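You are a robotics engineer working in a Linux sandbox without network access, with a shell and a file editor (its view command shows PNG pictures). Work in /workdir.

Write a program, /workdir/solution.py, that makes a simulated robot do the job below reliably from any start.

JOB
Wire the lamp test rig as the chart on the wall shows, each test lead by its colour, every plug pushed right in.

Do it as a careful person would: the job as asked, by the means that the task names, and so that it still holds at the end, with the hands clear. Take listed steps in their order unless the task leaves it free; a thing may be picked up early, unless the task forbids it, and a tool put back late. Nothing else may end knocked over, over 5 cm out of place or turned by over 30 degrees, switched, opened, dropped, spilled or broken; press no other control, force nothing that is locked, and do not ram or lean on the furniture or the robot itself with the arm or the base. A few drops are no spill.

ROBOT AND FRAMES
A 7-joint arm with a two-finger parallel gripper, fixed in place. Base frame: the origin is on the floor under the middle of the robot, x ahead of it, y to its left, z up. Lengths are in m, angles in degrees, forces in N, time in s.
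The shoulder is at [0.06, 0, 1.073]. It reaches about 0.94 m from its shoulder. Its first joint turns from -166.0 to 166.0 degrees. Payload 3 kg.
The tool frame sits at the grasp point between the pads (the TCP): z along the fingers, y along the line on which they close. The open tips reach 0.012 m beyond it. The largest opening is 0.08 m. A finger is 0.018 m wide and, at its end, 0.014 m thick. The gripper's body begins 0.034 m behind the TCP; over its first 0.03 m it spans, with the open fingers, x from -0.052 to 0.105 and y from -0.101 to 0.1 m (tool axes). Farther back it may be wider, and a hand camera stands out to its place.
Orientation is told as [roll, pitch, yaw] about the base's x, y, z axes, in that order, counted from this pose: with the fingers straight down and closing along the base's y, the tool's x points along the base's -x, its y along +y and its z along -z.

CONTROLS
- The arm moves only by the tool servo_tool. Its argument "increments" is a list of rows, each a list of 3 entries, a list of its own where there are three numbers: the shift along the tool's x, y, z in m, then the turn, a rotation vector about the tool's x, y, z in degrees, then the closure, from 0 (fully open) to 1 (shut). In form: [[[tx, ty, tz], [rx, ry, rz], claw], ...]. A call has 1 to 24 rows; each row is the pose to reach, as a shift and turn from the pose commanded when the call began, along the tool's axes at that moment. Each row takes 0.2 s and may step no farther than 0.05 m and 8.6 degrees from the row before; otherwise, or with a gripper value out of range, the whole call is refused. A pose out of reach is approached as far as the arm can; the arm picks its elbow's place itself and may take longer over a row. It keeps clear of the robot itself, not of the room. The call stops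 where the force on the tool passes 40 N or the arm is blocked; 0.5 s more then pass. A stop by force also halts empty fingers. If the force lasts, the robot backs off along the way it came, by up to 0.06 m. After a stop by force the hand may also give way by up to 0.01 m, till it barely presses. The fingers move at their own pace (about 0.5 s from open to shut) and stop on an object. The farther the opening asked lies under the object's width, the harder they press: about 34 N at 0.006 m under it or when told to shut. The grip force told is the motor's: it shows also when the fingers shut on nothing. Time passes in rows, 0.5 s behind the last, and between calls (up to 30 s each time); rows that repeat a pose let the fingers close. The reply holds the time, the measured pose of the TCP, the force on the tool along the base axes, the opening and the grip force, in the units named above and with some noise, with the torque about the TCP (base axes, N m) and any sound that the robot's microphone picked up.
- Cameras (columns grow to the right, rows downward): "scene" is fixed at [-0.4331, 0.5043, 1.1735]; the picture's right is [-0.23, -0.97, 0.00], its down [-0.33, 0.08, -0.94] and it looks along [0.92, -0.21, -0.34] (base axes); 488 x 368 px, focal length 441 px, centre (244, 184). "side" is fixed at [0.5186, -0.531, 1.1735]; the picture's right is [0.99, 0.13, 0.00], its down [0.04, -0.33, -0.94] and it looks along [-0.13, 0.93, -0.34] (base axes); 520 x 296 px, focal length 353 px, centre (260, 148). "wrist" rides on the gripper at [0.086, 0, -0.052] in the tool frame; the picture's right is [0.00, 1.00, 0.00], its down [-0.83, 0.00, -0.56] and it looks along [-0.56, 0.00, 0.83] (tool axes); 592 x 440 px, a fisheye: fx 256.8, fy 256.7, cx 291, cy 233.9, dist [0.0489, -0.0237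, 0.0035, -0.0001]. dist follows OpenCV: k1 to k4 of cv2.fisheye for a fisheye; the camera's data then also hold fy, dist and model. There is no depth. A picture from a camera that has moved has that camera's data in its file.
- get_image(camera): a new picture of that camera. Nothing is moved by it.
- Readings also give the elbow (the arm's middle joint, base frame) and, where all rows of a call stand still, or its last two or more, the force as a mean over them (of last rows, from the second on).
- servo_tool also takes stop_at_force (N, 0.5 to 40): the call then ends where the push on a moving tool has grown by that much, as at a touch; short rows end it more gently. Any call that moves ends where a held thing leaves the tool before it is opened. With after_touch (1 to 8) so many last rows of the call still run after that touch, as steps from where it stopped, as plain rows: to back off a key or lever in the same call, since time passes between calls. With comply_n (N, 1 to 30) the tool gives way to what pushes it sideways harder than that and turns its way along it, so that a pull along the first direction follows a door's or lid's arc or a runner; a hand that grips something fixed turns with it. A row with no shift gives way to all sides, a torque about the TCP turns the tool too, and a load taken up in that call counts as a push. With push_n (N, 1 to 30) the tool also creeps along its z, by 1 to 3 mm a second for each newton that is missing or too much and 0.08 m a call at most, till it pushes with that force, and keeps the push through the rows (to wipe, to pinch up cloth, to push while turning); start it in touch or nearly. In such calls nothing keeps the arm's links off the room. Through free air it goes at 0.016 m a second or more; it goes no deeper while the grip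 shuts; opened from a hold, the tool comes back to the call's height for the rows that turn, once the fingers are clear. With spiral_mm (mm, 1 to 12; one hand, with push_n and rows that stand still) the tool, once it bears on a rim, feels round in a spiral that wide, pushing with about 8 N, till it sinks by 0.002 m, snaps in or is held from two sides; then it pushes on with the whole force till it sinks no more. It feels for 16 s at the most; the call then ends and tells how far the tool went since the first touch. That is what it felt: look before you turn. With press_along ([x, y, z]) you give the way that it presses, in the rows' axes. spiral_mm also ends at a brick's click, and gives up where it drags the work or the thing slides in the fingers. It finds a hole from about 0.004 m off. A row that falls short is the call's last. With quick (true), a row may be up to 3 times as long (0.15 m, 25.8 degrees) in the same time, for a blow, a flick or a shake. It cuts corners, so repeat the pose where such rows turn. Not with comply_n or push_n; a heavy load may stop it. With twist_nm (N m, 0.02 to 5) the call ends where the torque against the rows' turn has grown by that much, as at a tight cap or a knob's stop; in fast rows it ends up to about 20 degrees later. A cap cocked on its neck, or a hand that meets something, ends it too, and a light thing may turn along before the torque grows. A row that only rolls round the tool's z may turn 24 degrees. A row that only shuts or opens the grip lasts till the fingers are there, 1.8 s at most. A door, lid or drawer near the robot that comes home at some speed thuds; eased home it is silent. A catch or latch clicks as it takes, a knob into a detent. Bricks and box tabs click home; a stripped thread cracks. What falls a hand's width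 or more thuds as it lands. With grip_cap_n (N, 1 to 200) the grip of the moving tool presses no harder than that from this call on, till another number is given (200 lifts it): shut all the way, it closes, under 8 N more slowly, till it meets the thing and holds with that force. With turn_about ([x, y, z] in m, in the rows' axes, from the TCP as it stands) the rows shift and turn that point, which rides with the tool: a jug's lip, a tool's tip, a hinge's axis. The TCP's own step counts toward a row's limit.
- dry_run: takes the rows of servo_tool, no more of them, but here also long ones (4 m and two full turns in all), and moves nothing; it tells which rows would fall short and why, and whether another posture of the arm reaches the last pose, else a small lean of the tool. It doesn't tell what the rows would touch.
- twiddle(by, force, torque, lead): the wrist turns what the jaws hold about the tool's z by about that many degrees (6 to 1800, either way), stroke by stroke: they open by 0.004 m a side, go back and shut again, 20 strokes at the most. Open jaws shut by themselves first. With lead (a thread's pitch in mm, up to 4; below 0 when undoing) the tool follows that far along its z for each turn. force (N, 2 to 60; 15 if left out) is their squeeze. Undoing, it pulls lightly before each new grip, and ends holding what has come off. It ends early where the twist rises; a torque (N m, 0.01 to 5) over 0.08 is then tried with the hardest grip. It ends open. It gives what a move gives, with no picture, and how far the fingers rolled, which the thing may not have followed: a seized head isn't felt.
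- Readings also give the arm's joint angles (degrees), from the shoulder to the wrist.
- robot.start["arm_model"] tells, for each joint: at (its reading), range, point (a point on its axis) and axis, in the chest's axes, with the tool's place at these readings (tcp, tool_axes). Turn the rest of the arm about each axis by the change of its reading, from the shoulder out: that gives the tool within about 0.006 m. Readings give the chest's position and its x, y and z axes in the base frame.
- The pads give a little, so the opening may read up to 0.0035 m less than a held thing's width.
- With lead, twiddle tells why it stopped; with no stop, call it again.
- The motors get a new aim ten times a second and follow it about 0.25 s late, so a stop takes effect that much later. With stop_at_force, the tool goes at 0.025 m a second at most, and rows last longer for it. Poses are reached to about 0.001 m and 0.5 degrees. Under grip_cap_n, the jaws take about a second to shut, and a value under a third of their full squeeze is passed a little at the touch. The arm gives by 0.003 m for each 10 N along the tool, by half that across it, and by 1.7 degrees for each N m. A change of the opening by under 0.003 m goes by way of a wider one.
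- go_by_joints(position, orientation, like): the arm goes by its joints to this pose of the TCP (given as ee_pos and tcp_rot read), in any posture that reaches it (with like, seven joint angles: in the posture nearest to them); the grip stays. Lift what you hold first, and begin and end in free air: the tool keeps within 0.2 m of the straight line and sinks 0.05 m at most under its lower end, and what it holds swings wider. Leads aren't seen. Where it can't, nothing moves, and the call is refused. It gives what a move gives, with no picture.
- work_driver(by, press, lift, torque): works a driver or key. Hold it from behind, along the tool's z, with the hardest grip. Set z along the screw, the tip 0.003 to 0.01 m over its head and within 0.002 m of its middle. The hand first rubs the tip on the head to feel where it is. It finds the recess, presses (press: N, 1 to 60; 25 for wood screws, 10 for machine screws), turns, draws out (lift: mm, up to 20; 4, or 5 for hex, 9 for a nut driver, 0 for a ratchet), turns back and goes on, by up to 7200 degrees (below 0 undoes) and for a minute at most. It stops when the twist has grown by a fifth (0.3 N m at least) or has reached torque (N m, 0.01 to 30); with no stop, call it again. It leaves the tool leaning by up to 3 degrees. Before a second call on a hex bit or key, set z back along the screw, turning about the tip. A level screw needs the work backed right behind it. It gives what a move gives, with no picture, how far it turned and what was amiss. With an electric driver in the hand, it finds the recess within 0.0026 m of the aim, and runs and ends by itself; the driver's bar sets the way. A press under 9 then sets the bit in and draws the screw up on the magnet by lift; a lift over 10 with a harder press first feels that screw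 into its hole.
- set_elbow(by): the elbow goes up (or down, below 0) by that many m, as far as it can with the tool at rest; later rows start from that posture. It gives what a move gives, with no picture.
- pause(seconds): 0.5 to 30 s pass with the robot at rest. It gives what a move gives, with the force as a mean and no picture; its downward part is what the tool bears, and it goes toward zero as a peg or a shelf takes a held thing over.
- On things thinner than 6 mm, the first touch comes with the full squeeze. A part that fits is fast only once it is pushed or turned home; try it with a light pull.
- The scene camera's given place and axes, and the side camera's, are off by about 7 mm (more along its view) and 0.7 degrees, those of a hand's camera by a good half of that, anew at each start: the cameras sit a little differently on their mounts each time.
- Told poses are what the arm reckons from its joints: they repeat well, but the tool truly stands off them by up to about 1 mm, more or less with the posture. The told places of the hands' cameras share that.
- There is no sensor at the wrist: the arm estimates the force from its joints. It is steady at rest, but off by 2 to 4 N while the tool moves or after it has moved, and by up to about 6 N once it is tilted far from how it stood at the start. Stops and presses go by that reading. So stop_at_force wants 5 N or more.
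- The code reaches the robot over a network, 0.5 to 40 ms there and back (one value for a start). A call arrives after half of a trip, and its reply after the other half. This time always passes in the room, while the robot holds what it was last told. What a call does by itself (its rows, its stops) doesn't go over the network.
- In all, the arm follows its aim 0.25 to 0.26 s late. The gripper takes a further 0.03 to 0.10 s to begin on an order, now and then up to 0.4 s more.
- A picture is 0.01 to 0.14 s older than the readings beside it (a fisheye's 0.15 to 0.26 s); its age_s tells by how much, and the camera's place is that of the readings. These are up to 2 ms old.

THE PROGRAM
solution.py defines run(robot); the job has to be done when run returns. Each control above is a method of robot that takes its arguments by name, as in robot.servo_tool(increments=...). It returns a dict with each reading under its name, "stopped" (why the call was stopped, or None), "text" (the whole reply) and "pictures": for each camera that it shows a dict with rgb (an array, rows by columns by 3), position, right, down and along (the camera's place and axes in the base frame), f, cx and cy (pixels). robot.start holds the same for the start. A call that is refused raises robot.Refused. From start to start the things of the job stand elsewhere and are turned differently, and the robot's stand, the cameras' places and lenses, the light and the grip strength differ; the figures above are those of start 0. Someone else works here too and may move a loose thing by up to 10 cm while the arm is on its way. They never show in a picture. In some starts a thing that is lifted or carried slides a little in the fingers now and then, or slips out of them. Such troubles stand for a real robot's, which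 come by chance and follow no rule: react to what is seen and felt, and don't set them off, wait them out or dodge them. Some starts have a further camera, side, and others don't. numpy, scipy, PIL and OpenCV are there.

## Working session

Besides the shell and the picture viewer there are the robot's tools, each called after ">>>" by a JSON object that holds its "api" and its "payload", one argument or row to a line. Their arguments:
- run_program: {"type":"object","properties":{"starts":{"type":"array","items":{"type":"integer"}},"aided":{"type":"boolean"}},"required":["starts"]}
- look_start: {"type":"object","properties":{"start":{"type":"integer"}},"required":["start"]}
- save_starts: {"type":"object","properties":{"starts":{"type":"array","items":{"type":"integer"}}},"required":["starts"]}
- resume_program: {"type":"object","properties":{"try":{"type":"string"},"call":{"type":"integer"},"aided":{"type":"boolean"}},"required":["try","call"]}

Start 0 reads:
time_s: 0.0
ee_pos: [0.4584, -0.0308, 1.1349]
tcp_rot: [0.0, 0.0, 0.0]
contact_force: [0.0, 0.0, 0.0]
torque: [0.0, 0.0, 0.0]
opening: 0.0799
grasp_force: 0.1
joint angles: [-2.8, -28.5, -1.3, 137.7, -0.7, 70.9, -3.8]
elbow: [-0.018, 0.0021, 1.3902]
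chest position: [0.0001, -0.0, 1.073]
chest axes: [[1.0, 0.0, 0.0], [0.0, 1.0, 0.0], [0.0, 0.0, 1.0]]
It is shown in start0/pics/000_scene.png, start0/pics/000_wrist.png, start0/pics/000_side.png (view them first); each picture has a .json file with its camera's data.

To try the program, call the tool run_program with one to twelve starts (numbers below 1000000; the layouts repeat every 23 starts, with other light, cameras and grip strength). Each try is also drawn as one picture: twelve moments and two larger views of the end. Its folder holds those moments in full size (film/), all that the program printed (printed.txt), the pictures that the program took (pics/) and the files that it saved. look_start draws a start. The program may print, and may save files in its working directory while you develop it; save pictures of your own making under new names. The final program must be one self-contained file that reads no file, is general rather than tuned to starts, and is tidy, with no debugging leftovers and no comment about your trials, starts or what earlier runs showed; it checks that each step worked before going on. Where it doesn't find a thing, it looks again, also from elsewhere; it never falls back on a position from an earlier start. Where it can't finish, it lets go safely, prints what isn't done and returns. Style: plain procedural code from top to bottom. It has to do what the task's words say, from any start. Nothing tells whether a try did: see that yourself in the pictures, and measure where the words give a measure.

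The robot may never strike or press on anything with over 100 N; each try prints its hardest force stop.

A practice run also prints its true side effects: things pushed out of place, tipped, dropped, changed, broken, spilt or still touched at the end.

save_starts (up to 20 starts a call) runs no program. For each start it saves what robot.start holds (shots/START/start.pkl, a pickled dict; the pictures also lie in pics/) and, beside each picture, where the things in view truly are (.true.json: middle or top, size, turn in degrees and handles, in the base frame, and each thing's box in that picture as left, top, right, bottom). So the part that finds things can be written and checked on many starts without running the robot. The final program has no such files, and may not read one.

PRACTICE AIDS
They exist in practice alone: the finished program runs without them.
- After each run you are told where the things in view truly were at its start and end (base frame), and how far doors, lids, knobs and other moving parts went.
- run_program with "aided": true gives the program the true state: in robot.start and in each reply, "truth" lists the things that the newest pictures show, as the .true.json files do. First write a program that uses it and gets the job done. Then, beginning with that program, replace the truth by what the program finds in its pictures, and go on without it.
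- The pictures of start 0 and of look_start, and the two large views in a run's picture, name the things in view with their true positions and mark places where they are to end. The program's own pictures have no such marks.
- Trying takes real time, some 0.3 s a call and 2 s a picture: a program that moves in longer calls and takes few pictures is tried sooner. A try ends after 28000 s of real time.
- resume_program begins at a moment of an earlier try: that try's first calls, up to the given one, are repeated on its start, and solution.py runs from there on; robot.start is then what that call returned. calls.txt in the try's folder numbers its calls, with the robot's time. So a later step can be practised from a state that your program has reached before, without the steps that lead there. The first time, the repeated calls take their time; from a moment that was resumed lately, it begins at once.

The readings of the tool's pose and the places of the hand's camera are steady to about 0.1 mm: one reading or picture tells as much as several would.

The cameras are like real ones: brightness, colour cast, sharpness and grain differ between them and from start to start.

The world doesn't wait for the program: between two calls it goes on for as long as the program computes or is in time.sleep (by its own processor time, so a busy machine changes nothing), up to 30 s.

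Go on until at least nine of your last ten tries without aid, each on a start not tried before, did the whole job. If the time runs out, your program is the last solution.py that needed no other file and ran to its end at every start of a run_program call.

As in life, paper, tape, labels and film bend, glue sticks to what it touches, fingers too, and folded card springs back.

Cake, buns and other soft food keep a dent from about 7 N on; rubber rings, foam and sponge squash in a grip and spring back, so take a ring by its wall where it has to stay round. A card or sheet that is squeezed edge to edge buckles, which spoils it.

```bash
cd /workdir; ls -laR . | head -50; cat start0/pics/*.json; nproc; free -g; python3 -c "import cv2, numpy, scipy; print(cv2.__version__, numpy.__version__, scipy.__version__)"
```

```text
.:
total 16
drwxr-xr-x  4 agent agent 4096 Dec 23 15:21 .
drwxr-xr-x 22 root  root  4096 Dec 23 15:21 ..
drwxr-xr-x  2 agent agent 4096 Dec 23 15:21 pics
drwxr-xr-x  3 agent agent 4096 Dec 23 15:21 start0

./pics:
total 8
drwxr-xr-x 2 agent agent 4096 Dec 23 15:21 .
drwxr-xr-x 4 agent agent 4096 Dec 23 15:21 ..

./start0:
total 12
drwxr-xr-x 3 agent agent 4096 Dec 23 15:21 .
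drwxr-xr-x 4 agent agent 4096 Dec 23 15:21 ..
drwxr-xr-x 2 agent agent 4096 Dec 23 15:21 pics

./start0/pics:
total 892
drwxr-xr-x 2 agent agent   4096 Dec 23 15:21 .
drwxr-xr-x 3 agent agent   4096 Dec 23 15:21 ..
-rw-r--r-- 1 agent agent    198 Jan  1  1970 000_scene.json
-rw-r--r-- 1 agent agent 309426 Jan  1  1970 000_scene.png
-rw-r--r-- 1 agent agent    196 Jan  1  1970 000_side.json
-rw-r--r-- 1 agent agent 237351 Jan  1  1970 000_side.png
-rw-r--r-- 1 agent agent    275 Jan  1  1970 000_wrist.json
-rw-r--r-- 1 agent agent 342369 Jan  1  1970 000_wrist.png
{"position": [-0.4331, 0.5043, 1.1735], "right": [-0.2269, -0.9739, 0.0], "down": [-0.3282, 0.0765, -0.9415], "along": [0.917, -0.2137, -0.337], "f": 441.1, "cx": 244.0, "cy": 184.0, "age_s": 0.046}{"position": [0.5186, -0.531, 1.1735], "right": [0.9911, 0.1335, 0.0], "down": [0.045, -0.3344, -0.9414], "along": [-0.1256, 0.9329, -0.3374], "f": 353.4, "cx": 260.0, "cy": 148.0, "age_s": 0.039}{"position": [0.3721, -0.0306, 1.1871], "right": [-0.0004, 1.0, -0.0003], "down": [0.8269, 0.0004, 0.5624], "along": [0.5624, -0.0001, -0.8269], "f": 256.8, "cx": 291.0, "cy": 233.9, "fy": 256.7, "dist": [0.0489, -0.0237, 0.0035, -0.0001], "model": "fisheye", "age_s": 0.223}2
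               total        used        free      shared  buff/cache   available
Mem:               3           0           3           0           0           3
Swap:              0           0           0
4.12.0 2.3.5 1.16.1
```

View /workdir/start0/pics/000_scene.png

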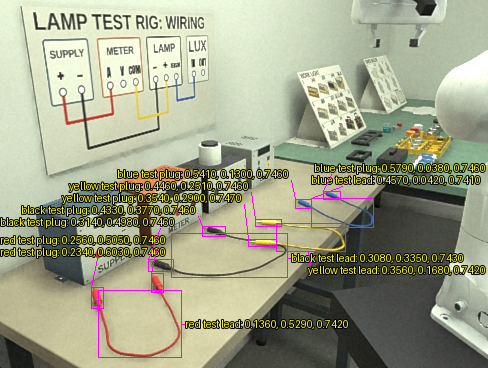

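View /workdir/start0/pics/000_wrist.png

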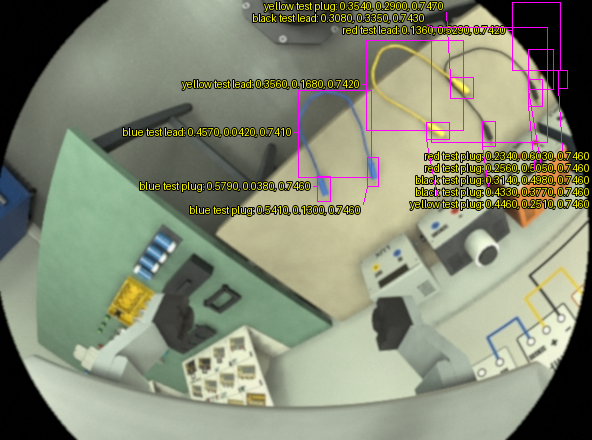

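View /workdir/start0/pics/000_side.png

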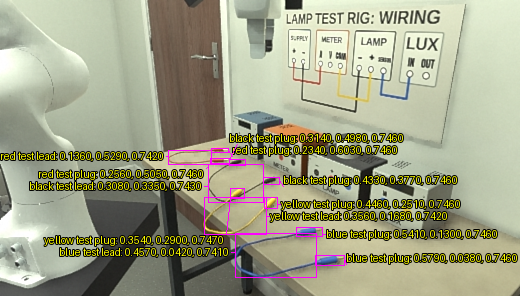

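>>> {"api": "save_starts", "payload": {
  "starts": [0,1,2,3,4,5,6,7,8,9,10,11,12,13,14,15,16,17,18,19]
}}

```text
shots/0: start.pkl, pics/000_scene.true.json, pics/000_wrist.true.json, pics/000_side.true.json
shots/1: start.pkl, pics/000_scene.true.json, pics/000_wrist.true.json, pics/000_side.true.json
shots/2: start.pkl, pics/000_scene.true.json, pics/000_wrist.true.json, pics/000_side.true.json
shots/3: start.pkl, pics/000_scene.true.json, pics/000_wrist.true.json, pics/000_side.true.json
shots/4: start.pkl, pics/000_scene.true.json, pics/000_wrist.true.json, pics/000_side.true.json
shots/5: start.pkl, pics/000_scene.true.json, pics/000_wrist.true.json, pics/000_side.true.json
shots/6: start.pkl, pics/000_scene.true.json, pics/000_wrist.true.json, pics/000_side.true.json
shots/7: start.pkl, pics/000_scene.true.json, pics/000_wrist.true.json, pics/000_side.true.json
shots/8: start.pkl, pics/000_scene.true.json, pics/000_wrist.true.json, pics/000_side.true.json
shots/9: start.pkl, pics/000_scene.true.json, pics/000_wrist.true.json, pics/000_side.true.json
shots/10: start.pkl, pics/000_scene.true.json, pics/000_wrist.true.json, pics/000_side.true.json
shots/11: start.pkl, pics/000_scene.true.json, pics/000_wrist.true.json, pics/000_side.true.json
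shots/12: start.pkl, pics/000_scene.true.json, pics/000_wrist.true.json, pics/000_side.true.json
shots/13: start.pkl, pics/000_scene.true.json, pics/000_wrist.true.json, pics/000_side.true.json
shots/14: start.pkl, pics/000_scene.true.json, pics/000_wrist.true.json, pics/000_side.true.json
shots/15: start.pkl, pics/000_scene.true.json, pics/000_wrist.true.json, pics/000_side.true.json
shots/16: start.pkl, pics/000_scene.true.json, pics/000_wrist.true.json, pics/000_side.true.json
shots/17: start.pkl, pics/000_scene.true.json, pics/000_wrist.true.json, pics/000_side.true.json
shots/18: start.pkl, pics/000_scene.true.json, pics/000_wrist.true.json, pics/000_side.true.json
shots/19: start.pkl, pics/000_scene.true.json, pics/000_wrist.true.json, pics/000_side.true.json
```

```bash
cd /workdir; ls -R shots | head -40; ls pics | head; cat shots/0/*/*scene*true.json shots/0/*scene*true.json 2>/dev/null
```

```text
shots:
0
1
10
11
12
13
14
15
16
17
18
19
2
3
4
5
6
7
8
9

shots/0:
pics
start.pkl

shots/0/pics:
000_scene.json
000_scene.png
000_scene.true.json
000_side.json
000_side.png
000_side.true.json
000_wrist.json
000_wrist.png
000_wrist.true.json

shots/1:
pics
start.pkl
{"time_s": 0.0, "things": [{"name": "red test lead", "centre": [0.136, 0.529, 0.742], "corners": [[0.096, 0.485, 0.742], [0.225, 0.498, 0.746], [0.203, 0.596, 0.746], [0.087, 0.558, 0.742]], "top_z": 0.746, "box": [98, 290, 181, 357]}, {"name": "red test plug", "centre": [0.234, 0.603, 0.746], "size": [0.013, 0.013, 0.048], "yaw": -77.0, "tilt": 90, "foot_top_z": [0.74, 0.753], "box": [91, 287, 103, 308]}, {"name": "red test plug", "centre": [0.256, 0.505, 0.746], "size": [0.013, 0.013, 0.048], "yaw": -77.0, "tilt": 90, "foot_top_z": [0.74, 0.753], "box": [151, 273, 163, 292]}, {"name": "black test lead",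 "centre": [0.308, 0.335, 0.743], "corners": [[0.255, 0.374, 0.742], [0.325, 0.245, 0.742], [0.411, 0.355, 0.746], [0.291, 0.476, 0.746]], "top_z": 0.746, "box": [171, 233, 287, 277]}, {"name": "black test plug", "centre": [0.314, 0.498, 0.746], "size": [0.013, 0.013, 0.048], "yaw": -45.0, "tilt": 90, "foot_top_z": [0.74, 0.753], "box": [148, 259, 173, 271]}, {"name": "black test plug", "centre": [0.433, 0.377, 0.746], "size": [0.013, 0.013, 0.048], "yaw": -45.0, "tilt": 90, "foot_top_z": [0.74, 0.753], "box": [202, 226, 225, 236]}, {"name": "yellow test lead", "centre": [0.356, 0.168, 0.742], "corners": [[0.306, 0.136, 0.739], [0.373, 0.112, 0.742], [0.433, 0.222, 0.746], [0.341, 0.261, 0.748]], "top_z": 0.748, "box": [276, 223, 345, 251]}, {"name": "yellow test plug", "centre": [0.354, 0.29, 0.747], "size": [0.013, 0.013, 0.048], "yaw": -23.0, "tilt": 89, "foot_top_z": [0.739, 0.754], "box": [248, 239, 276, 246]}, {"name": "yellow test plug", "centre": [0.446, 0.251, 0.746], "size": [0.013, 0.013, 0.048], "yaw": -23.0, "tilt": 90, "foot_top_z": [0.739, 0.753], "box": [255, 219, 281, 226]}, {"name": "blue test lead", "centre": [0.457, 0.042, 0.741], "corners": [[0.438, -0.01, 0.737], [0.549, 0.026, 0.746], [0.512, 0.118, 0.746], [0.401, 0.059, 0.74]], "top_z": 0.746, "box": [311, 198, 373, 227]}, {"name": "blue test plug", "centre": [0.541, 0.13, 0.746], "size": [0.013, 0.013, 0.048], "yaw": -68.0, "tilt": 90, "foot_top_z": [0.739, 0.754], "box": [295, 199, 311, 208]}, {"name": "blue test plug", "centre": [0.579, 0.038, 0.746], "size": [0.013, 0.013, 0.048], "yaw": -68.0, "tilt": 90, "foot_top_z": [0.74, 0.753], "box": [323, 191, 340, 199]}]}
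```

>>> {"api": "save_starts", "payload": {
  "starts": [20,21,22,23,24,25,26,27,28,29,30,31,32,33,34,35,36,37,38,39]
}}

```text
shots/20: start.pkl, pics/000_scene.true.json, pics/000_wrist.true.json, pics/000_side.true.json
shots/21: start.pkl, pics/000_scene.true.json, pics/000_wrist.true.json, pics/000_side.true.json
shots/22: start.pkl, pics/000_scene.true.json, pics/000_wrist.true.json, pics/000_side.true.json
shots/23: start.pkl, pics/000_scene.true.json, pics/000_wrist.true.json, pics/000_side.true.json
shots/24: start.pkl, pics/000_scene.true.json, pics/000_wrist.true.json, pics/000_side.true.json
shots/25: start.pkl, pics/000_scene.true.json, pics/000_wrist.true.json, pics/000_side.true.json
shots/26: start.pkl, pics/000_scene.true.json, pics/000_wrist.true.json, pics/000_side.true.json
shots/27: start.pkl, pics/000_scene.true.json, pics/000_wrist.true.json, pics/000_side.true.json
shots/28: start.pkl, pics/000_scene.true.json, pics/000_wrist.true.json, pics/000_side.true.json
shots/29: start.pkl, pics/000_scene.true.json, pics/000_wrist.true.json, pics/000_side.true.json
shots/30: start.pkl, pics/000_scene.true.json, pics/000_wrist.true.json, pics/000_side.true.json
shots/31: start.pkl, pics/000_scene.true.json, pics/000_wrist.true.json, pics/000_side.true.json
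shots/32: start.pkl, pics/000_scene.true.json, pics/000_wrist.true.json, pics/000_side.true.json
shots/33: start.pkl, pics/000_scene.true.json, pics/000_wrist.true.json, pics/000_side.true.json
shots/34: start.pkl, pics/000_scene.true.json, pics/000_wrist.true.json, pics/000_side.true.json
shots/35: start.pkl, pics/000_scene.true.json, pics/000_wrist.true.json, pics/000_side.true.json
shots/36: start.pkl, pics/000_scene.true.json, pics/000_wrist.true.json, pics/000_side.true.json
shots/37: start.pkl, pics/000_scene.true.json, pics/000_wrist.true.json, pics/000_side.true.json
shots/38: start.pkl, pics/000_scene.true.json, pics/000_wrist.true.json, pics/000_side.true.json
shots/39: start.pkl, pics/000_scene.true.json, pics/000_wrist.true.json, pics/000_side.true.json
```

```bash
cd /workdir; cat > /tmp/a.py <<'E'
import pickle, numpy as np, cv2
s=pickle.load(open('shots/0/start.pkl','rb'))
for k,v in s.items():
    if k!='pictures': print(k, v)
for c,p in s['pictures'].items(): print(c,{k:(v if k!='rgb' else v.shape) for k,v in p.items()})
for i in range(20):
    s=pickle.load(open(f'shots/{i}/start.pkl','rb'))
    print(i,s['ee_pos'],s['tcp_rot'],s.get('chest position'), list(s['pictures']), [ (p['rgb'].shape,p['f'],np.round(p['position'],2)) for p in s['pictures'].values()])
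E
python3 /tmp/a.py
```

```text
stopped None
text time_s: 0.0
ee_pos: [0.4584, -0.0308, 1.1349]
tcp_rot: [0.0, 0.0, 0.0]
contact_force: [0.0, 0.0, 0.0]
torque: [0.0, 0.0, 0.0]
opening: 0.0799
grasp_force: 0.1
joint angles: [-2.8, -28.5, -1.3, 137.7, -0.7, 70.9, -3.8]
elbow: [-0.018, 0.0021, 1.3902]
chest position: [0.0001, -0.0, 1.073]
chest axes: [[1.0, 0.0, 0.0], [0.0, 1.0, 0.0], [0.0, 0.0, 1.0]]
time_s 0.0
ee_pos [0.4584, -0.0308, 1.1349]
tcp_rot [0.0, 0.0, 0.0]
contact_force [0.0, 0.0, 0.0]
torque [0.0, 0.0, 0.0]
opening 0.0799
grasp_force 0.1
joint angles [-2.8, -28.5, -1.3, 137.7, -0.7, 70.9, -3.8]
elbow [-0.018, 0.0021, 1.3902]
chest position [0.0001, -0.0, 1.073]
chest axes [[1.0, 0.0, 0.0], [0.0, 1.0, 0.0], [0.0, 0.0, 1.0]]
arm_model {'at': [-2.83, -28.5, -1.35, 137.66, -0.68, 70.86, -3.78], 'range': [[-164.0, 164.0], [-99.0, 99.0], [-164.0, 164.0], [6.0, 174.0], [-164.0, 164.0], [-33.0, 179.0], [-209.0, 119.0]], 'point': [[0.06, 0.0, 0.0], [0.06, 0.0, 0.0], [-0.0906, 0.0074, 0.2777], [-0.0183, 0.0019, 0.3171], [0.3706, -0.0248, 0.2689], [0.3706, -0.0248, 0.2689], [0.4583, -0.0306, 0.1618]], 'axis': [[0.0, 0.0, 1.0], [0.0493, 0.9988, 0.0], [-0.4765, 0.0235, 0.8789], [0.07, 0.9975, 0.0112], [0.9425, -0.0624, -0.3284], [0.0661, 0.9978, 0.0], [-0.0006, 0.0001, -1.0]], 'slides': [False, False, False, False, False, False, False], 'tcp': [0.4583, -0.0306, 0.0618], 'tool_axes': [[-1.0, 0.0001, 0.0006], [0.0001, 1.0, 0.0001], [-0.0006, 0.0001, -1.0]]}
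scene {'position': array([-0.4331,  0.5043,  1.1735]), 'right': array([-0.2269, -0.9739,  0.    ]), 'down': array([-0.3282,  0.0765, -0.9415]), 'along': array([ 0.917 , -0.2137, -0.337 ]), 'f': 441.1, 'cx': 244.0, 'cy': 184.0, 'age_s': 0.046, 'rgb': (368, 488, 3)}
wrist {'position': array([ 0.3721, -0.0306,  1.1871]), 'right': array([-4.e-04,  1.e+00, -3.e-04]), 'down': array([8.269e-01, 4.000e-04, 5.624e-01]), 'along': array([ 5.624e-01, -1.000e-04, -8.269e-01]), 'f': 256.8, 'cx': 291.0, 'cy': 233.9, 'fy': 256.7, 'dist': array([ 0.0489, -0.0237,  0.0035, -0.0001]), 'model': 'fisheye', 'age_s': 0.223, 'rgb': (440, 592, 3)}
side {'position': array([ 0.5186, -0.531 ,  1.1735]), 'right': array([0.9911, 0.1335, 0.    ]), 'down': array([ 0.045 , -0.3344, -0.9414]), 'along': array([-0.1256,  0.9329, -0.3374]), 'f': 353.4, 'cx': 260.0, 'cy': 148.0, 'age_s': 0.039, 'rgb': (296, 520, 3)}
0 [0.4584, -0.0308, 1.1349] [0.0, 0.0, 0.0] [0.0001, -0.0, 1.073] ['scene', 'wrist', 'side'] [((368, 488, 3), 441.1, array([-0.43,  0.5 ,  1.17])), ((440, 592, 3), 256.8, array([ 0.37, -0.03,  1.19])), ((296, 520, 3), 353.4, array([ 0.52, -0.53,  1.17]))]
1 [0.2996, 0.3813, 1.1291] [0.0, 0.0, 0.0] [0.0001, -0.0001, 1.073] ['scene', 'wrist', 'side'] [((368, 488, 3), 404.7, array([-0.29,  0.52,  1.44])), ((440, 592, 3), 256.8, array([0.21, 0.38, 1.18])), ((296, 520, 3), 406.2, array([ 0.51, -0.57,  1.13]))]
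2 [0.3708, 0.3126, 1.069] [0.0, 0.0, 0.0] [0.0001, 0.0001, 1.073] ['scene', 'wrist', 'side'] [((368, 488, 3), 457.5, array([-0.31,  0.54,  1.17])), ((440, 592, 3), 256.8, array([0.28, 0.31, 1.12])), ((296, 520, 3), 332.3, array([ 0.55, -0.58,  1.17]))]
3 [0.2256, 0.4649, 1.0903] [0.0, 0.0, 0.0] [0.0001, -0.0001, 1.0732] ['scene', 'wrist', 'side'] [((368, 488, 3), 453.9, array([-0.27,  0.64,  1.13])), ((440, 592, 3), 256.8, array([0.14, 0.47, 1.14])), ((296, 520, 3), 353.9, array([ 0.77, -0.52,  1.13]))]
4 [0.325, 0.3596, 1.0941] [0.0, 0.1, -0.1] [-0.0, 0.0, 1.073] ['scene', 'wrist', 'side'] [((368, 488, 3), 284.8, array([0.27, 0.34, 1.78])), ((440, 592, 3), 256.8, array([0.24, 0.36, 1.14])), ((296, 520, 3), 387.4, array([ 0.52, -0.42,  1.13]))]
5 [0.44, 0.0547, 1.0784] [0.0, 0.0, 0.0] [-0.0, -0.0001, 1.073] ['scene', 'wrist', 'side'] [((368, 488, 3), 491.2, array([-0.5 ,  0.43,  1.1 ])), ((440, 592, 3), 256.8, array([0.35, 0.05, 1.13])), ((296, 520, 3), 396.8, array([ 0.6 , -0.53,  1.08]))]
6 [0.4556, 0.0033, 1.0981] [0.0, -0.1, 0.0] [-0.0001, -0.0001, 1.073] ['scene', 'wrist', 'side'] [((368, 488, 3), 404.9, array([ 0.81, -0.34,  1.5 ])), ((440, 592, 3), 256.8, array([0.37, 0.  , 1.15])), ((296, 520, 3), 386.4, array([-0.3 ,  0.41,  1.21]))]
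7 [0.3921, 0.0615, 1.0398] [0.0, 0.0, 0.0] [-0.0, -0.0001, 1.0731] ['scene', 'wrist', 'side'] [((368, 488, 3), 472.8, array([-0.29,  0.62,  1.12])), ((440, 592, 3), 256.8, array([0.31, 0.06, 1.09])), ((296, 520, 3), 374.1, array([ 0.93, -0.4 ,  1.14]))]
8 [0.0957, 0.4515, 1.0958] [0.0, -0.1, 0.0] [0.0, 0.0001, 1.073] ['scene', 'wrist', 'side'] [((368, 488, 3), 502.2, array([-0.32,  0.72,  1.12])), ((440, 592, 3), 256.8, array([0.01, 0.45, 1.15])), ((296, 520, 3), 382.6, array([ 0.7 , -0.51,  1.12]))]
9 [0.2946, 0.4759, 1.1113] [0.0, 0.0, 0.0] [0.0, -0.0, 1.073] ['scene', 'wrist', 'side'] [((368, 488, 3), 306.9, array([0.38, 0.08, 1.78])), ((440, 592, 3), 256.8, array([0.21, 0.48, 1.16])), ((296, 520, 3), 406.6, array([ 0.6 , -0.51,  1.12]))]
10 [0.4622, -0.033, 1.1085] [0.0, 0.0, 0.0] [0.0002, -0.0001, 1.0728] ['scene', 'wrist', 'side'] [((368, 488, 3), 392.8, array([-0.12,  0.64,  1.49])), ((440, 592, 3), 256.8, array([ 0.38, -0.03,  1.16])), ((296, 520, 3), 378.3, array([ 0.49, -0.45,  1.25]))]
11 [0.4106, 0.2393, 1.0837] [-0.1, 0.1, 0.2] [0.0001, 0.0003, 1.073] ['scene', 'wrist', 'side'] [((368, 488, 3), 435.7, array([-0.32,  0.51,  1.09])), ((440, 592, 3), 256.8, array([0.32, 0.24, 1.14])), ((296, 520, 3), 386.1, array([ 0.66, -0.51,  1.09]))]
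12 [0.3915, 0.3847, 1.0881] [0.0, 0.0, 0.0] [0.0001, 0.0001, 1.0729] ['scene', 'wrist', 'side'] [((368, 488, 3), 361.8, array([ 0.42, -0.24,  1.54])), ((440, 592, 3), 256.8, array([0.3 , 0.39, 1.14])), ((296, 520, 3), 358.1, array([-0.39,  0.41,  1.21]))]
13 [0.4516, 0.0372, 1.0742] [0.0, -0.1, -0.1] [0.0, -0.0001, 1.0731] ['scene', 'wrist', 'side'] [((368, 488, 3), 340.7, array([-0.08,  0.41,  1.61])), ((440, 592, 3), 256.8, array([0.36, 0.04, 1.13])), ((296, 520, 3), 354.9, array([ 0.69, -0.52,  1.16]))]
14 [0.1263, 0.4052, 1.1064] [0.0, 0.0, 0.1] [-0.0, -0.0001, 1.0729] ['scene', 'wrist', 'side'] [((368, 488, 3), 406.5, array([ 0.77, -0.3 ,  1.5 ])), ((440, 592, 3), 256.8, array([0.04, 0.4 , 1.16])), ((296, 520, 3), 406.6, array([-0.3 ,  0.72,  1.11]))]
15 [0.5167, 0.0437, 1.0916] [0.0, 0.0, 0.0] [-0.0001, 0.0, 1.0729] ['scene', 'wrist', 'side'] [((368, 488, 3), 286.2, array([ 0.57, -0.04,  1.75])), ((440, 592, 3), 256.8, array([0.43, 0.04, 1.14])), ((296, 520, 3), 377.8, array([-0.28,  0.5 ,  1.18]))]
16 [0.4149, 0.0931, 1.1157] [0.0, 0.0, 0.1] [0.0001, 0.0004, 1.073] ['scene', 'wrist', 'side'] [((368, 488, 3), 407.8, array([-0.09,  0.48,  1.42])), ((440, 592, 3), 256.8, array([0.33, 0.09, 1.17])), ((296, 520, 3), 369.9, array([ 0.82, -0.55,  1.17]))]
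17 [0.436, 0.2438, 1.1095] [0.0, 0.0, -0.1] [0.0001, -0.0, 1.073] ['scene', 'wrist', 'side'] [((368, 488, 3), 474.1, array([-0.34,  0.42,  1.19])), ((440, 592, 3), 256.8, array([0.35, 0.24, 1.16])), ((296, 520, 3), 406.6, array([ 0.75, -0.88,  1.28]))]
18 [0.1114, 0.4059, 1.0684] [-0.1, 0.1, 0.0] [-0.0001, -0.0001, 1.073] ['scene', 'wrist', 'side'] [((368, 488, 3), 349.4, array([0.31, 0.1 , 1.75])), ((440, 592, 3), 256.8, array([0.02, 0.41, 1.12])), ((296, 520, 3), 368.3, array([-0.29,  0.6 ,  1.18]))]
19 [0.2933, 0.4768, 1.1398] [0.0, 0.1, -0.1] [-0.0, 0.0, 1.0729] ['scene', 'wrist', 'side'] [((368, 488, 3), 341.6, array([0.22, 0.08, 1.75])), ((440, 592, 3), 256.8, array([0.21, 0.48, 1.19])), ((296, 520, 3), 348.5, array([-0.28,  0.43,  1.18]))]
```

```bash
cd /workdir; mkdir -p view; cat > /tmp/a.py <<'E'
import pickle, numpy as np, cv2
for cam in ['scene','side','wrist']:
  for g in range(2):
    ims=[]
    for i in range(12*g,12*g+12):
        s=pickle.load(open(f'shots/{i}/start.pkl','rb'))
        im=s['pictures'][cam]['rgb'][:,:,::-1].copy()
        cv2.putText(im,str(i),(5,im.shape[0]-8),0,0.8,(0,0,255),2)
        ims.append(im)
    cv2.imwrite(f'view/{cam}{g}.png',np.vstack([np.hstack(ims[3*r:3*r+3]) for r in range(4)]))
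E
python3 /tmp/a.py
```

```text
(no output)
```

View /workdir/view/scene0.png

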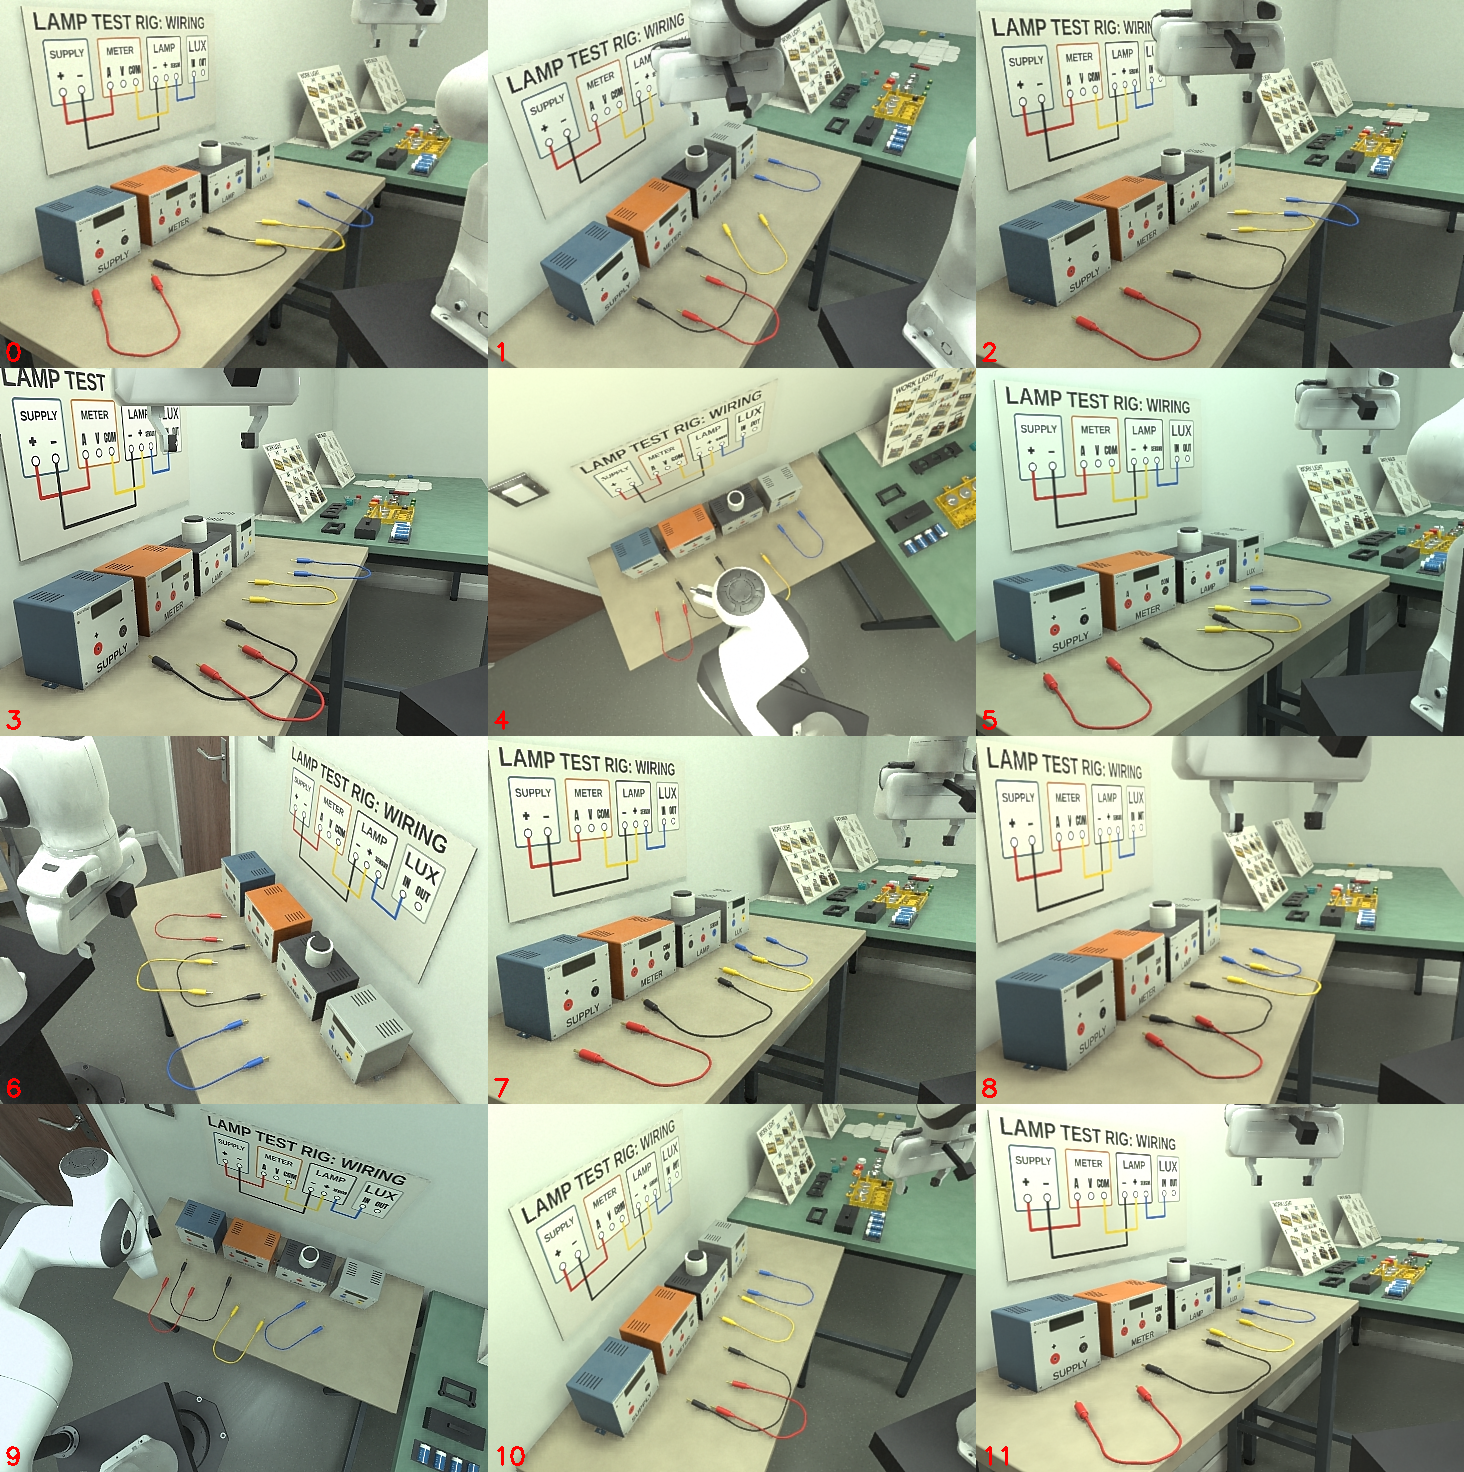

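View /workdir/view/scene1.png

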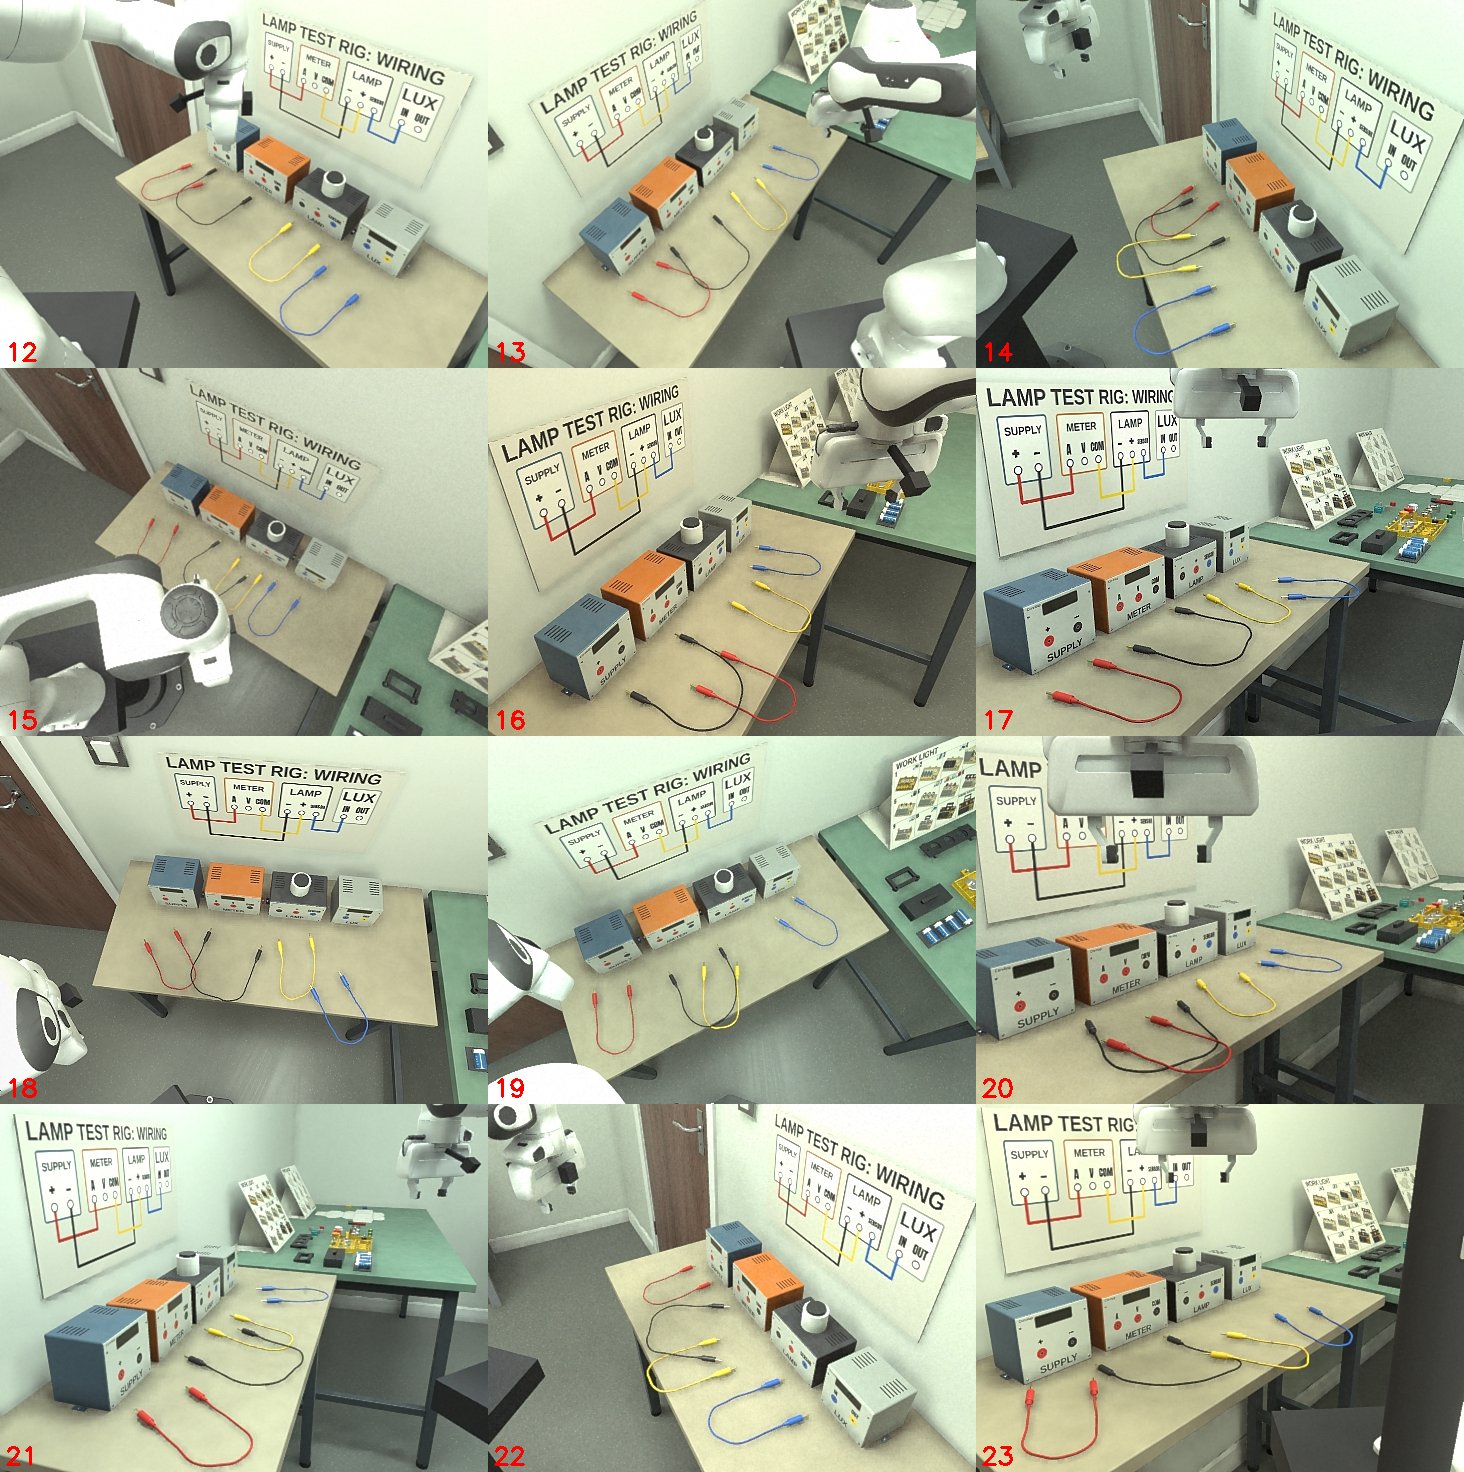

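```bash
cd /workdir; cat > /tmp/a.py <<'E'
import json,glob,numpy as np,pickle
for i in range(40):
    th={}
    for f in glob.glob(f'shots/{i}/pics/*.true.json'):
        for t in json.load(open(f))['things']:
            th[(t['name'],tuple(t['centre']))]=t
    s=pickle.load(open(f'shots/{i}/start.pkl','rb'))
    print(i,np.round(s['ee_pos'],2),len(s['pictures']),' '.join(f"{k[0][:2]}({k[1][0]:.2f},{k[1][1]:.2f},{k[1][2]:.3f},{t['yaw']:.0f})" for k,t in sorted(th.items()) if 'plug' in k[0]), set(k[0] for k in th if 'test' not in k[0]) or '')
E
python3 /tmp/a.py
```

```text
0 [ 0.46 -0.03  1.13] 3 bl(0.31,0.50,0.746,-45) bl(0.43,0.38,0.746,-45) bl(0.54,0.13,0.746,-68) bl(0.58,0.04,0.746,-68) re(0.23,0.60,0.746,-77) re(0.26,0.51,0.746,-77) ye(0.35,0.29,0.747,-23) ye(0.45,0.25,0.746,-23) 
1 [0.3  0.38 1.13] 3 bl(0.27,0.57,0.746,-46) bl(0.39,0.45,0.746,-46) bl(0.63,0.20,0.746,-43) bl(0.70,0.13,0.746,-43) re(0.21,0.48,0.747,-43) re(0.29,0.42,0.747,-43) ye(0.44,0.34,0.746,-84) ye(0.45,0.25,0.746,-84) 
2 [0.37 0.31 1.07] 3 bl(0.41,0.38,0.746,-38) bl(0.55,0.28,0.746,-38) bl(0.60,0.06,0.747,-28) bl(0.69,0.02,0.746,-29) re(0.32,0.55,0.746,-53) re(0.38,0.47,0.746,-53) ye(0.55,0.20,0.746,-15) ye(0.65,0.17,0.746,-15) 
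3 [0.23 0.46 1.09] 3 bl(0.37,0.51,0.746,-67) bl(0.45,0.36,0.746,-65) bl(0.63,0.12,0.746,-33) bl(0.71,0.06,0.746,-33) re(0.32,0.45,0.747,-71) re(0.34,0.37,0.747,-71) ye(0.53,0.28,0.746,-30) ye(0.62,0.23,0.746,-30) 
4 [0.32 0.36 1.09] 3 bl(0.38,0.60,0.746,-38) bl(0.51,0.50,0.746,-38) bl(0.70,0.31,0.746,-37) bl(0.78,0.25,0.746,-37) re(0.25,0.64,0.746,-58) re(0.31,0.56,0.746,-58) ye(0.48,0.39,0.746,-34) ye(0.57,0.34,0.746,-34) 
5 [0.44 0.05 1.08] 3 bl(0.33,0.45,0.746,-53) bl(0.43,0.31,0.746,-54) bl(0.51,0.21,0.746,-10) bl(0.61,0.20,0.746,-10) re(0.21,0.59,0.746,-63) re(0.25,0.50,0.746,-63) ye(0.37,0.33,0.747,-10) ye(0.48,0.30,0.746,-18) 
6 [0.46 0.   1.1 ] 3 bl(0.53,0.38,0.746,-57) bl(0.62,0.23,0.746,-57) bl(0.61,0.15,0.746,-44) bl(0.68,0.08,0.746,-44) re(0.42,0.47,0.746,-73) re(0.45,0.38,0.746,-73) ye(0.47,0.29,0.747,-73) ye(0.50,0.20,0.747,-74) 
7 [0.39 0.06 1.04] 3 bl(0.50,0.54,0.746,-68) bl(0.56,0.38,0.746,-68) bl(0.77,0.28,0.746,-71) bl(0.80,0.18,0.746,-71) re(0.35,0.65,0.746,-46) re(0.42,0.57,0.746,-46) ye(0.62,0.35,0.746,-58) ye(0.67,0.27,0.746,-58) 
8 [0.1  0.45 1.1 ] 3 bl(0.44,0.46,0.746,-48) bl(0.56,0.33,0.746,-48) bl(0.68,0.20,0.746,-76) bl(0.70,0.10,0.746,-76) re(0.38,0.49,0.746,-76) re(0.40,0.39,0.747,-78) ye(0.55,0.25,0.746,-59) ye(0.60,0.17,0.746,-58) 
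9 [0.29 0.48 1.11] 3 bl(0.36,0.57,0.746,-42) bl(0.49,0.46,0.746,-42) bl(0.68,0.27,0.746,-83) bl(0.70,0.17,0.746,-83) re(0.28,0.54,0.746,-44) re(0.35,0.47,0.746,-44) ye(0.47,0.35,0.746,-55) ye(0.52,0.27,0.746,-55) 
10 [ 0.46 -0.03  1.11] 3 bl(0.36,0.54,0.746,-51) bl(0.47,0.41,0.746,-51) bl(0.66,0.27,0.746,-45) bl(0.73,0.20,0.746,-45) re(0.33,0.49,0.747,-49) re(0.38,0.44,0.746,-39) ye(0.58,0.38,0.746,-55) ye(0.64,0.30,0.746,-55) 
11 [0.41 0.24 1.08] 3 bl(0.43,0.47,0.746,-51) bl(0.54,0.34,0.746,-51) bl(0.74,0.21,0.746,-45) bl(0.81,0.14,0.746,-45) re(0.31,0.59,0.746,-70) re(0.34,0.49,0.746,-70) ye(0.60,0.32,0.746,-57) ye(0.65,0.24,0.746,-57) 
12 [0.39 0.38 1.09] 3 bl(0.33,0.64,0.746,-50) bl(0.44,0.51,0.746,-50) bl(0.62,0.27,0.746,-52) bl(0.69,0.19,0.746,-52) re(0.25,0.67,0.746,-62) re(0.29,0.58,0.747,-62) ye(0.55,0.41,0.746,-48) ye(0.62,0.33,0.746,-48) 
13 [0.45 0.04 1.07] 3 bl(0.40,0.48,0.747,-60) bl(0.48,0.35,0.746,-59) bl(0.66,0.15,0.746,-35) bl(0.74,0.09,0.746,-35) re(0.28,0.59,0.746,-35) re(0.36,0.52,0.746,-28) ye(0.55,0.28,0.746,-66) ye(0.59,0.19,0.746,-66) 
14 [0.13 0.41 1.11] 3 bl(0.39,0.43,0.746,-35) bl(0.52,0.33,0.746,-37) bl(0.54,0.19,0.746,-46) bl(0.61,0.12,0.746,-46) re(0.37,0.48,0.746,-24) re(0.46,0.44,0.746,-21) ye(0.44,0.31,0.746,-59) ye(0.49,0.23,0.746,-59) 
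15 [0.52 0.04 1.09] 3 bl(0.57,0.40,0.746,-67) bl(0.64,0.25,0.746,-68) bl(0.73,0.20,0.746,-53) bl(0.79,0.12,0.746,-53) re(0.35,0.55,0.746,-31) re(0.43,0.50,0.746,-31) ye(0.63,0.32,0.746,-51) ye(0.69,0.24,0.746,-51) 
16 [0.41 0.09 1.12] 3 bl(0.43,0.51,0.746,-44) bl(0.56,0.39,0.746,-44) bl(0.76,0.15,0.746,-30) bl(0.84,0.10,0.746,-30) re(0.41,0.38,0.746,-44) re(0.48,0.31,0.746,-44) ye(0.63,0.25,0.746,-54) ye(0.69,0.17,0.746,-54) 
17 [0.44 0.24 1.11] 3 bl(0.43,0.42,0.746,-32) bl(0.57,0.33,0.746,-32) bl(0.60,0.07,0.746,-5) bl(0.70,0.06,0.746,-5) re(0.31,0.54,0.746,-33) re(0.39,0.48,0.746,-33) ye(0.62,0.25,0.746,-59) ye(0.67,0.17,0.746,-59) 
18 [0.11 0.41 1.07] 3 bl(0.48,0.50,0.746,-60) bl(0.57,0.36,0.746,-59) bl(0.62,0.17,0.746,-15) bl(0.71,0.14,0.746,-15) re(0.32,0.59,0.746,-9) re(0.41,0.57,0.746,-9) ye(0.64,0.34,0.746,-31) ye(0.72,0.29,0.746,-31) 
19 [0.29 0.48 1.14] 3 bl(0.47,0.34,0.746,-42) bl(0.60,0.23,0.746,-42) bl(0.75,0.08,0.746,-18) bl(0.84,0.05,0.746,-18) re(0.35,0.54,0.746,-59) re(0.40,0.45,0.746,-59) ye(0.52,0.26,0.746,-71) ye(0.56,0.17,0.746,-71) 
20 [0.16 0.39 1.06] 3 bl(0.41,0.53,0.746,-65) bl(0.48,0.37,0.746,-65) bl(0.70,0.18,0.746,-24) bl(0.79,0.14,0.746,-24) re(0.35,0.48,0.746,-37) re(0.42,0.41,0.746,-37) ye(0.59,0.33,0.746,-71) ye(0.62,0.24,0.746,-71) 
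21 [ 0.41 -0.    1.04] 3 bl(0.43,0.59,0.746,-67) bl(0.50,0.43,0.746,-67) bl(0.64,0.28,0.746,-23) bl(0.74,0.24,0.746,-23) re(0.30,0.72,0.746,-76) re(0.33,0.63,0.746,-76) ye(0.54,0.50,0.746,-63) ye(0.58,0.41,0.746,-63) 
22 [0.17 0.43 1.06] 3 bl(0.52,0.52,0.746,-77) bl(0.56,0.33,0.746,-83) bl(0.71,0.31,0.746,-50) bl(0.78,0.23,0.746,-50) re(0.37,0.65,0.746,-38) re(0.45,0.59,0.746,-38) ye(0.54,0.39,0.746,-54) ye(0.60,0.31,0.746,-49) 
23 [0.36 0.32 1.08] 3 bl(0.31,0.50,0.746,-45) bl(0.43,0.38,0.746,-45) bl(0.54,0.13,0.746,-68) bl(0.58,0.04,0.746,-68) re(0.23,0.60,0.746,-77) re(0.26,0.51,0.746,-77) ye(0.35,0.29,0.747,-23) ye(0.45,0.25,0.746,-23) 
24 [0.4  0.09 1.07] 3 bl(0.27,0.57,0.746,-46) bl(0.39,0.45,0.746,-46) bl(0.63,0.20,0.746,-43) bl(0.70,0.13,0.746,-43) re(0.21,0.48,0.747,-43) re(0.29,0.42,0.747,-43) ye(0.44,0.34,0.746,-84) ye(0.45,0.25,0.746,-84) 
25 [0.43 0.1  1.06] 3 bl(0.41,0.38,0.746,-38) bl(0.55,0.28,0.746,-38) bl(0.60,0.06,0.747,-28) bl(0.69,0.02,0.746,-29) re(0.32,0.55,0.746,-53) re(0.38,0.47,0.746,-53) ye(0.55,0.20,0.746,-15) ye(0.65,0.17,0.746,-15) 
26 [0.21 0.33 1.08] 3 bl(0.37,0.51,0.746,-67) bl(0.45,0.36,0.746,-65) bl(0.63,0.12,0.746,-33) bl(0.71,0.06,0.746,-33) re(0.32,0.45,0.747,-71) re(0.34,0.37,0.747,-71) ye(0.53,0.28,0.746,-30) ye(0.62,0.23,0.746,-30) 
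27 [0.4  0.09 1.12] 3 bl(0.38,0.60,0.746,-38) bl(0.51,0.50,0.746,-38) bl(0.70,0.31,0.746,-37) bl(0.78,0.25,0.746,-37) re(0.25,0.64,0.746,-58) re(0.31,0.56,0.746,-58) ye(0.48,0.39,0.746,-34) ye(0.57,0.34,0.746,-34) 
28 [0.43 0.   1.11] 3 bl(0.33,0.45,0.746,-53) bl(0.43,0.31,0.746,-54) bl(0.51,0.21,0.746,-10) bl(0.61,0.20,0.746,-10) re(0.21,0.59,0.746,-63) re(0.25,0.50,0.746,-63) ye(0.37,0.33,0.747,-10) ye(0.48,0.30,0.746,-18) 
29 [0.41 0.02 1.09] 3 bl(0.53,0.38,0.746,-57) bl(0.62,0.23,0.746,-57) bl(0.61,0.15,0.746,-44) bl(0.68,0.08,0.746,-44) re(0.42,0.47,0.746,-73) re(0.45,0.38,0.746,-73) ye(0.47,0.29,0.747,-73) ye(0.50,0.20,0.747,-74) 
30 [0.51 0.03 1.13] 3 bl(0.50,0.54,0.746,-68) bl(0.56,0.38,0.746,-68) bl(0.77,0.28,0.746,-71) bl(0.80,0.18,0.746,-71) re(0.35,0.65,0.746,-46) re(0.42,0.57,0.746,-46) ye(0.62,0.35,0.746,-58) ye(0.67,0.27,0.746,-58) 
31 [0.5  0.01 1.1 ] 3 bl(0.44,0.46,0.746,-48) bl(0.56,0.33,0.746,-48) bl(0.68,0.20,0.746,-76) bl(0.70,0.10,0.746,-76) re(0.38,0.49,0.746,-76) re(0.40,0.39,0.747,-78) ye(0.55,0.25,0.746,-59) ye(0.60,0.17,0.746,-58) 
32 [ 0.4  -0.04  1.1 ] 3 bl(0.36,0.57,0.746,-42) bl(0.49,0.46,0.746,-42) bl(0.68,0.27,0.746,-83) bl(0.70,0.17,0.746,-83) re(0.28,0.54,0.746,-44) re(0.35,0.47,0.746,-44) ye(0.47,0.35,0.746,-55) ye(0.52,0.27,0.746,-55) 
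33 [0.1  0.37 1.1 ] 3 bl(0.36,0.54,0.746,-51) bl(0.47,0.41,0.746,-51) bl(0.66,0.27,0.746,-45) bl(0.73,0.20,0.746,-45) re(0.33,0.49,0.747,-49) re(0.38,0.44,0.746,-39) ye(0.58,0.38,0.746,-55) ye(0.64,0.30,0.746,-55) 
34 [0.39 0.13 1.05] 3 bl(0.43,0.47,0.746,-51) bl(0.54,0.34,0.746,-51) bl(0.74,0.21,0.746,-45) bl(0.81,0.14,0.746,-45) re(0.31,0.59,0.746,-70) re(0.34,0.49,0.746,-70) ye(0.60,0.32,0.746,-57) ye(0.65,0.24,0.746,-57) 
35 [0.38 0.3  1.12] 3 bl(0.33,0.64,0.746,-50) bl(0.44,0.51,0.746,-50) bl(0.62,0.27,0.746,-52) bl(0.69,0.19,0.746,-52) re(0.25,0.67,0.746,-62) re(0.29,0.58,0.747,-62) ye(0.55,0.41,0.746,-48) ye(0.62,0.33,0.746,-48) 
36 [0.46 0.26 1.04] 3 bl(0.40,0.48,0.747,-60) bl(0.48,0.35,0.746,-59) bl(0.66,0.15,0.746,-35) bl(0.74,0.09,0.746,-35) re(0.28,0.59,0.746,-35) re(0.36,0.52,0.746,-28) ye(0.55,0.28,0.746,-66) ye(0.59,0.19,0.746,-66) 
37 [0.29 0.48 1.11] 3 bl(0.39,0.43,0.746,-35) bl(0.52,0.33,0.746,-37) bl(0.54,0.19,0.746,-46) bl(0.61,0.12,0.746,-46) re(0.37,0.48,0.746,-24) re(0.46,0.44,0.746,-21) ye(0.44,0.31,0.746,-59) ye(0.49,0.23,0.746,-59) 
38 [0.26 0.42 1.08] 3 bl(0.57,0.40,0.746,-67) bl(0.64,0.25,0.746,-68) bl(0.73,0.20,0.746,-53) bl(0.79,0.12,0.746,-53) re(0.35,0.55,0.746,-31) re(0.43,0.50,0.746,-31) ye(0.63,0.32,0.746,-51) ye(0.69,0.24,0.746,-51) 
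39 [0.33 0.36 1.09] 3 bl(0.43,0.51,0.746,-44) bl(0.56,0.39,0.746,-44) bl(0.76,0.15,0.746,-30) bl(0.84,0.10,0.746,-30) re(0.41,0.38,0.746,-44) re(0.48,0.31,0.746,-44) ye(0.63,0.25,0.746,-54) ye(0.69,0.17,0.746,-54) 
```

>>> {"api": "look_start", "payload": {
  "start": 18
}}

```text
time_s: 0.0
ee_pos: [0.1114, 0.4059, 1.0684]
tcp_rot: [-0.1, 0.1, 0.0]
contact_force: [0.0, 0.0, 0.0]
torque: [0.0, 0.0, 0.0]
opening: 0.0799
grasp_force: 0.0
joint angles: [76.2, -24.0, 6.1, 143.8, 2.9, 60.2, 80.3]
elbow: [0.039, -0.0501, 1.395]
chest position: [-0.0001, -0.0001, 1.073]
chest axes: [[1.0, 0.0, 0.0], [0.0, 1.0, 0.0], [0.0, 0.0, 1.0]]
pictures: runs/003_start18/pics/000_scene.png, runs/003_start18/pics/000_wrist.png, runs/003_start18/pics/000_side.png
```

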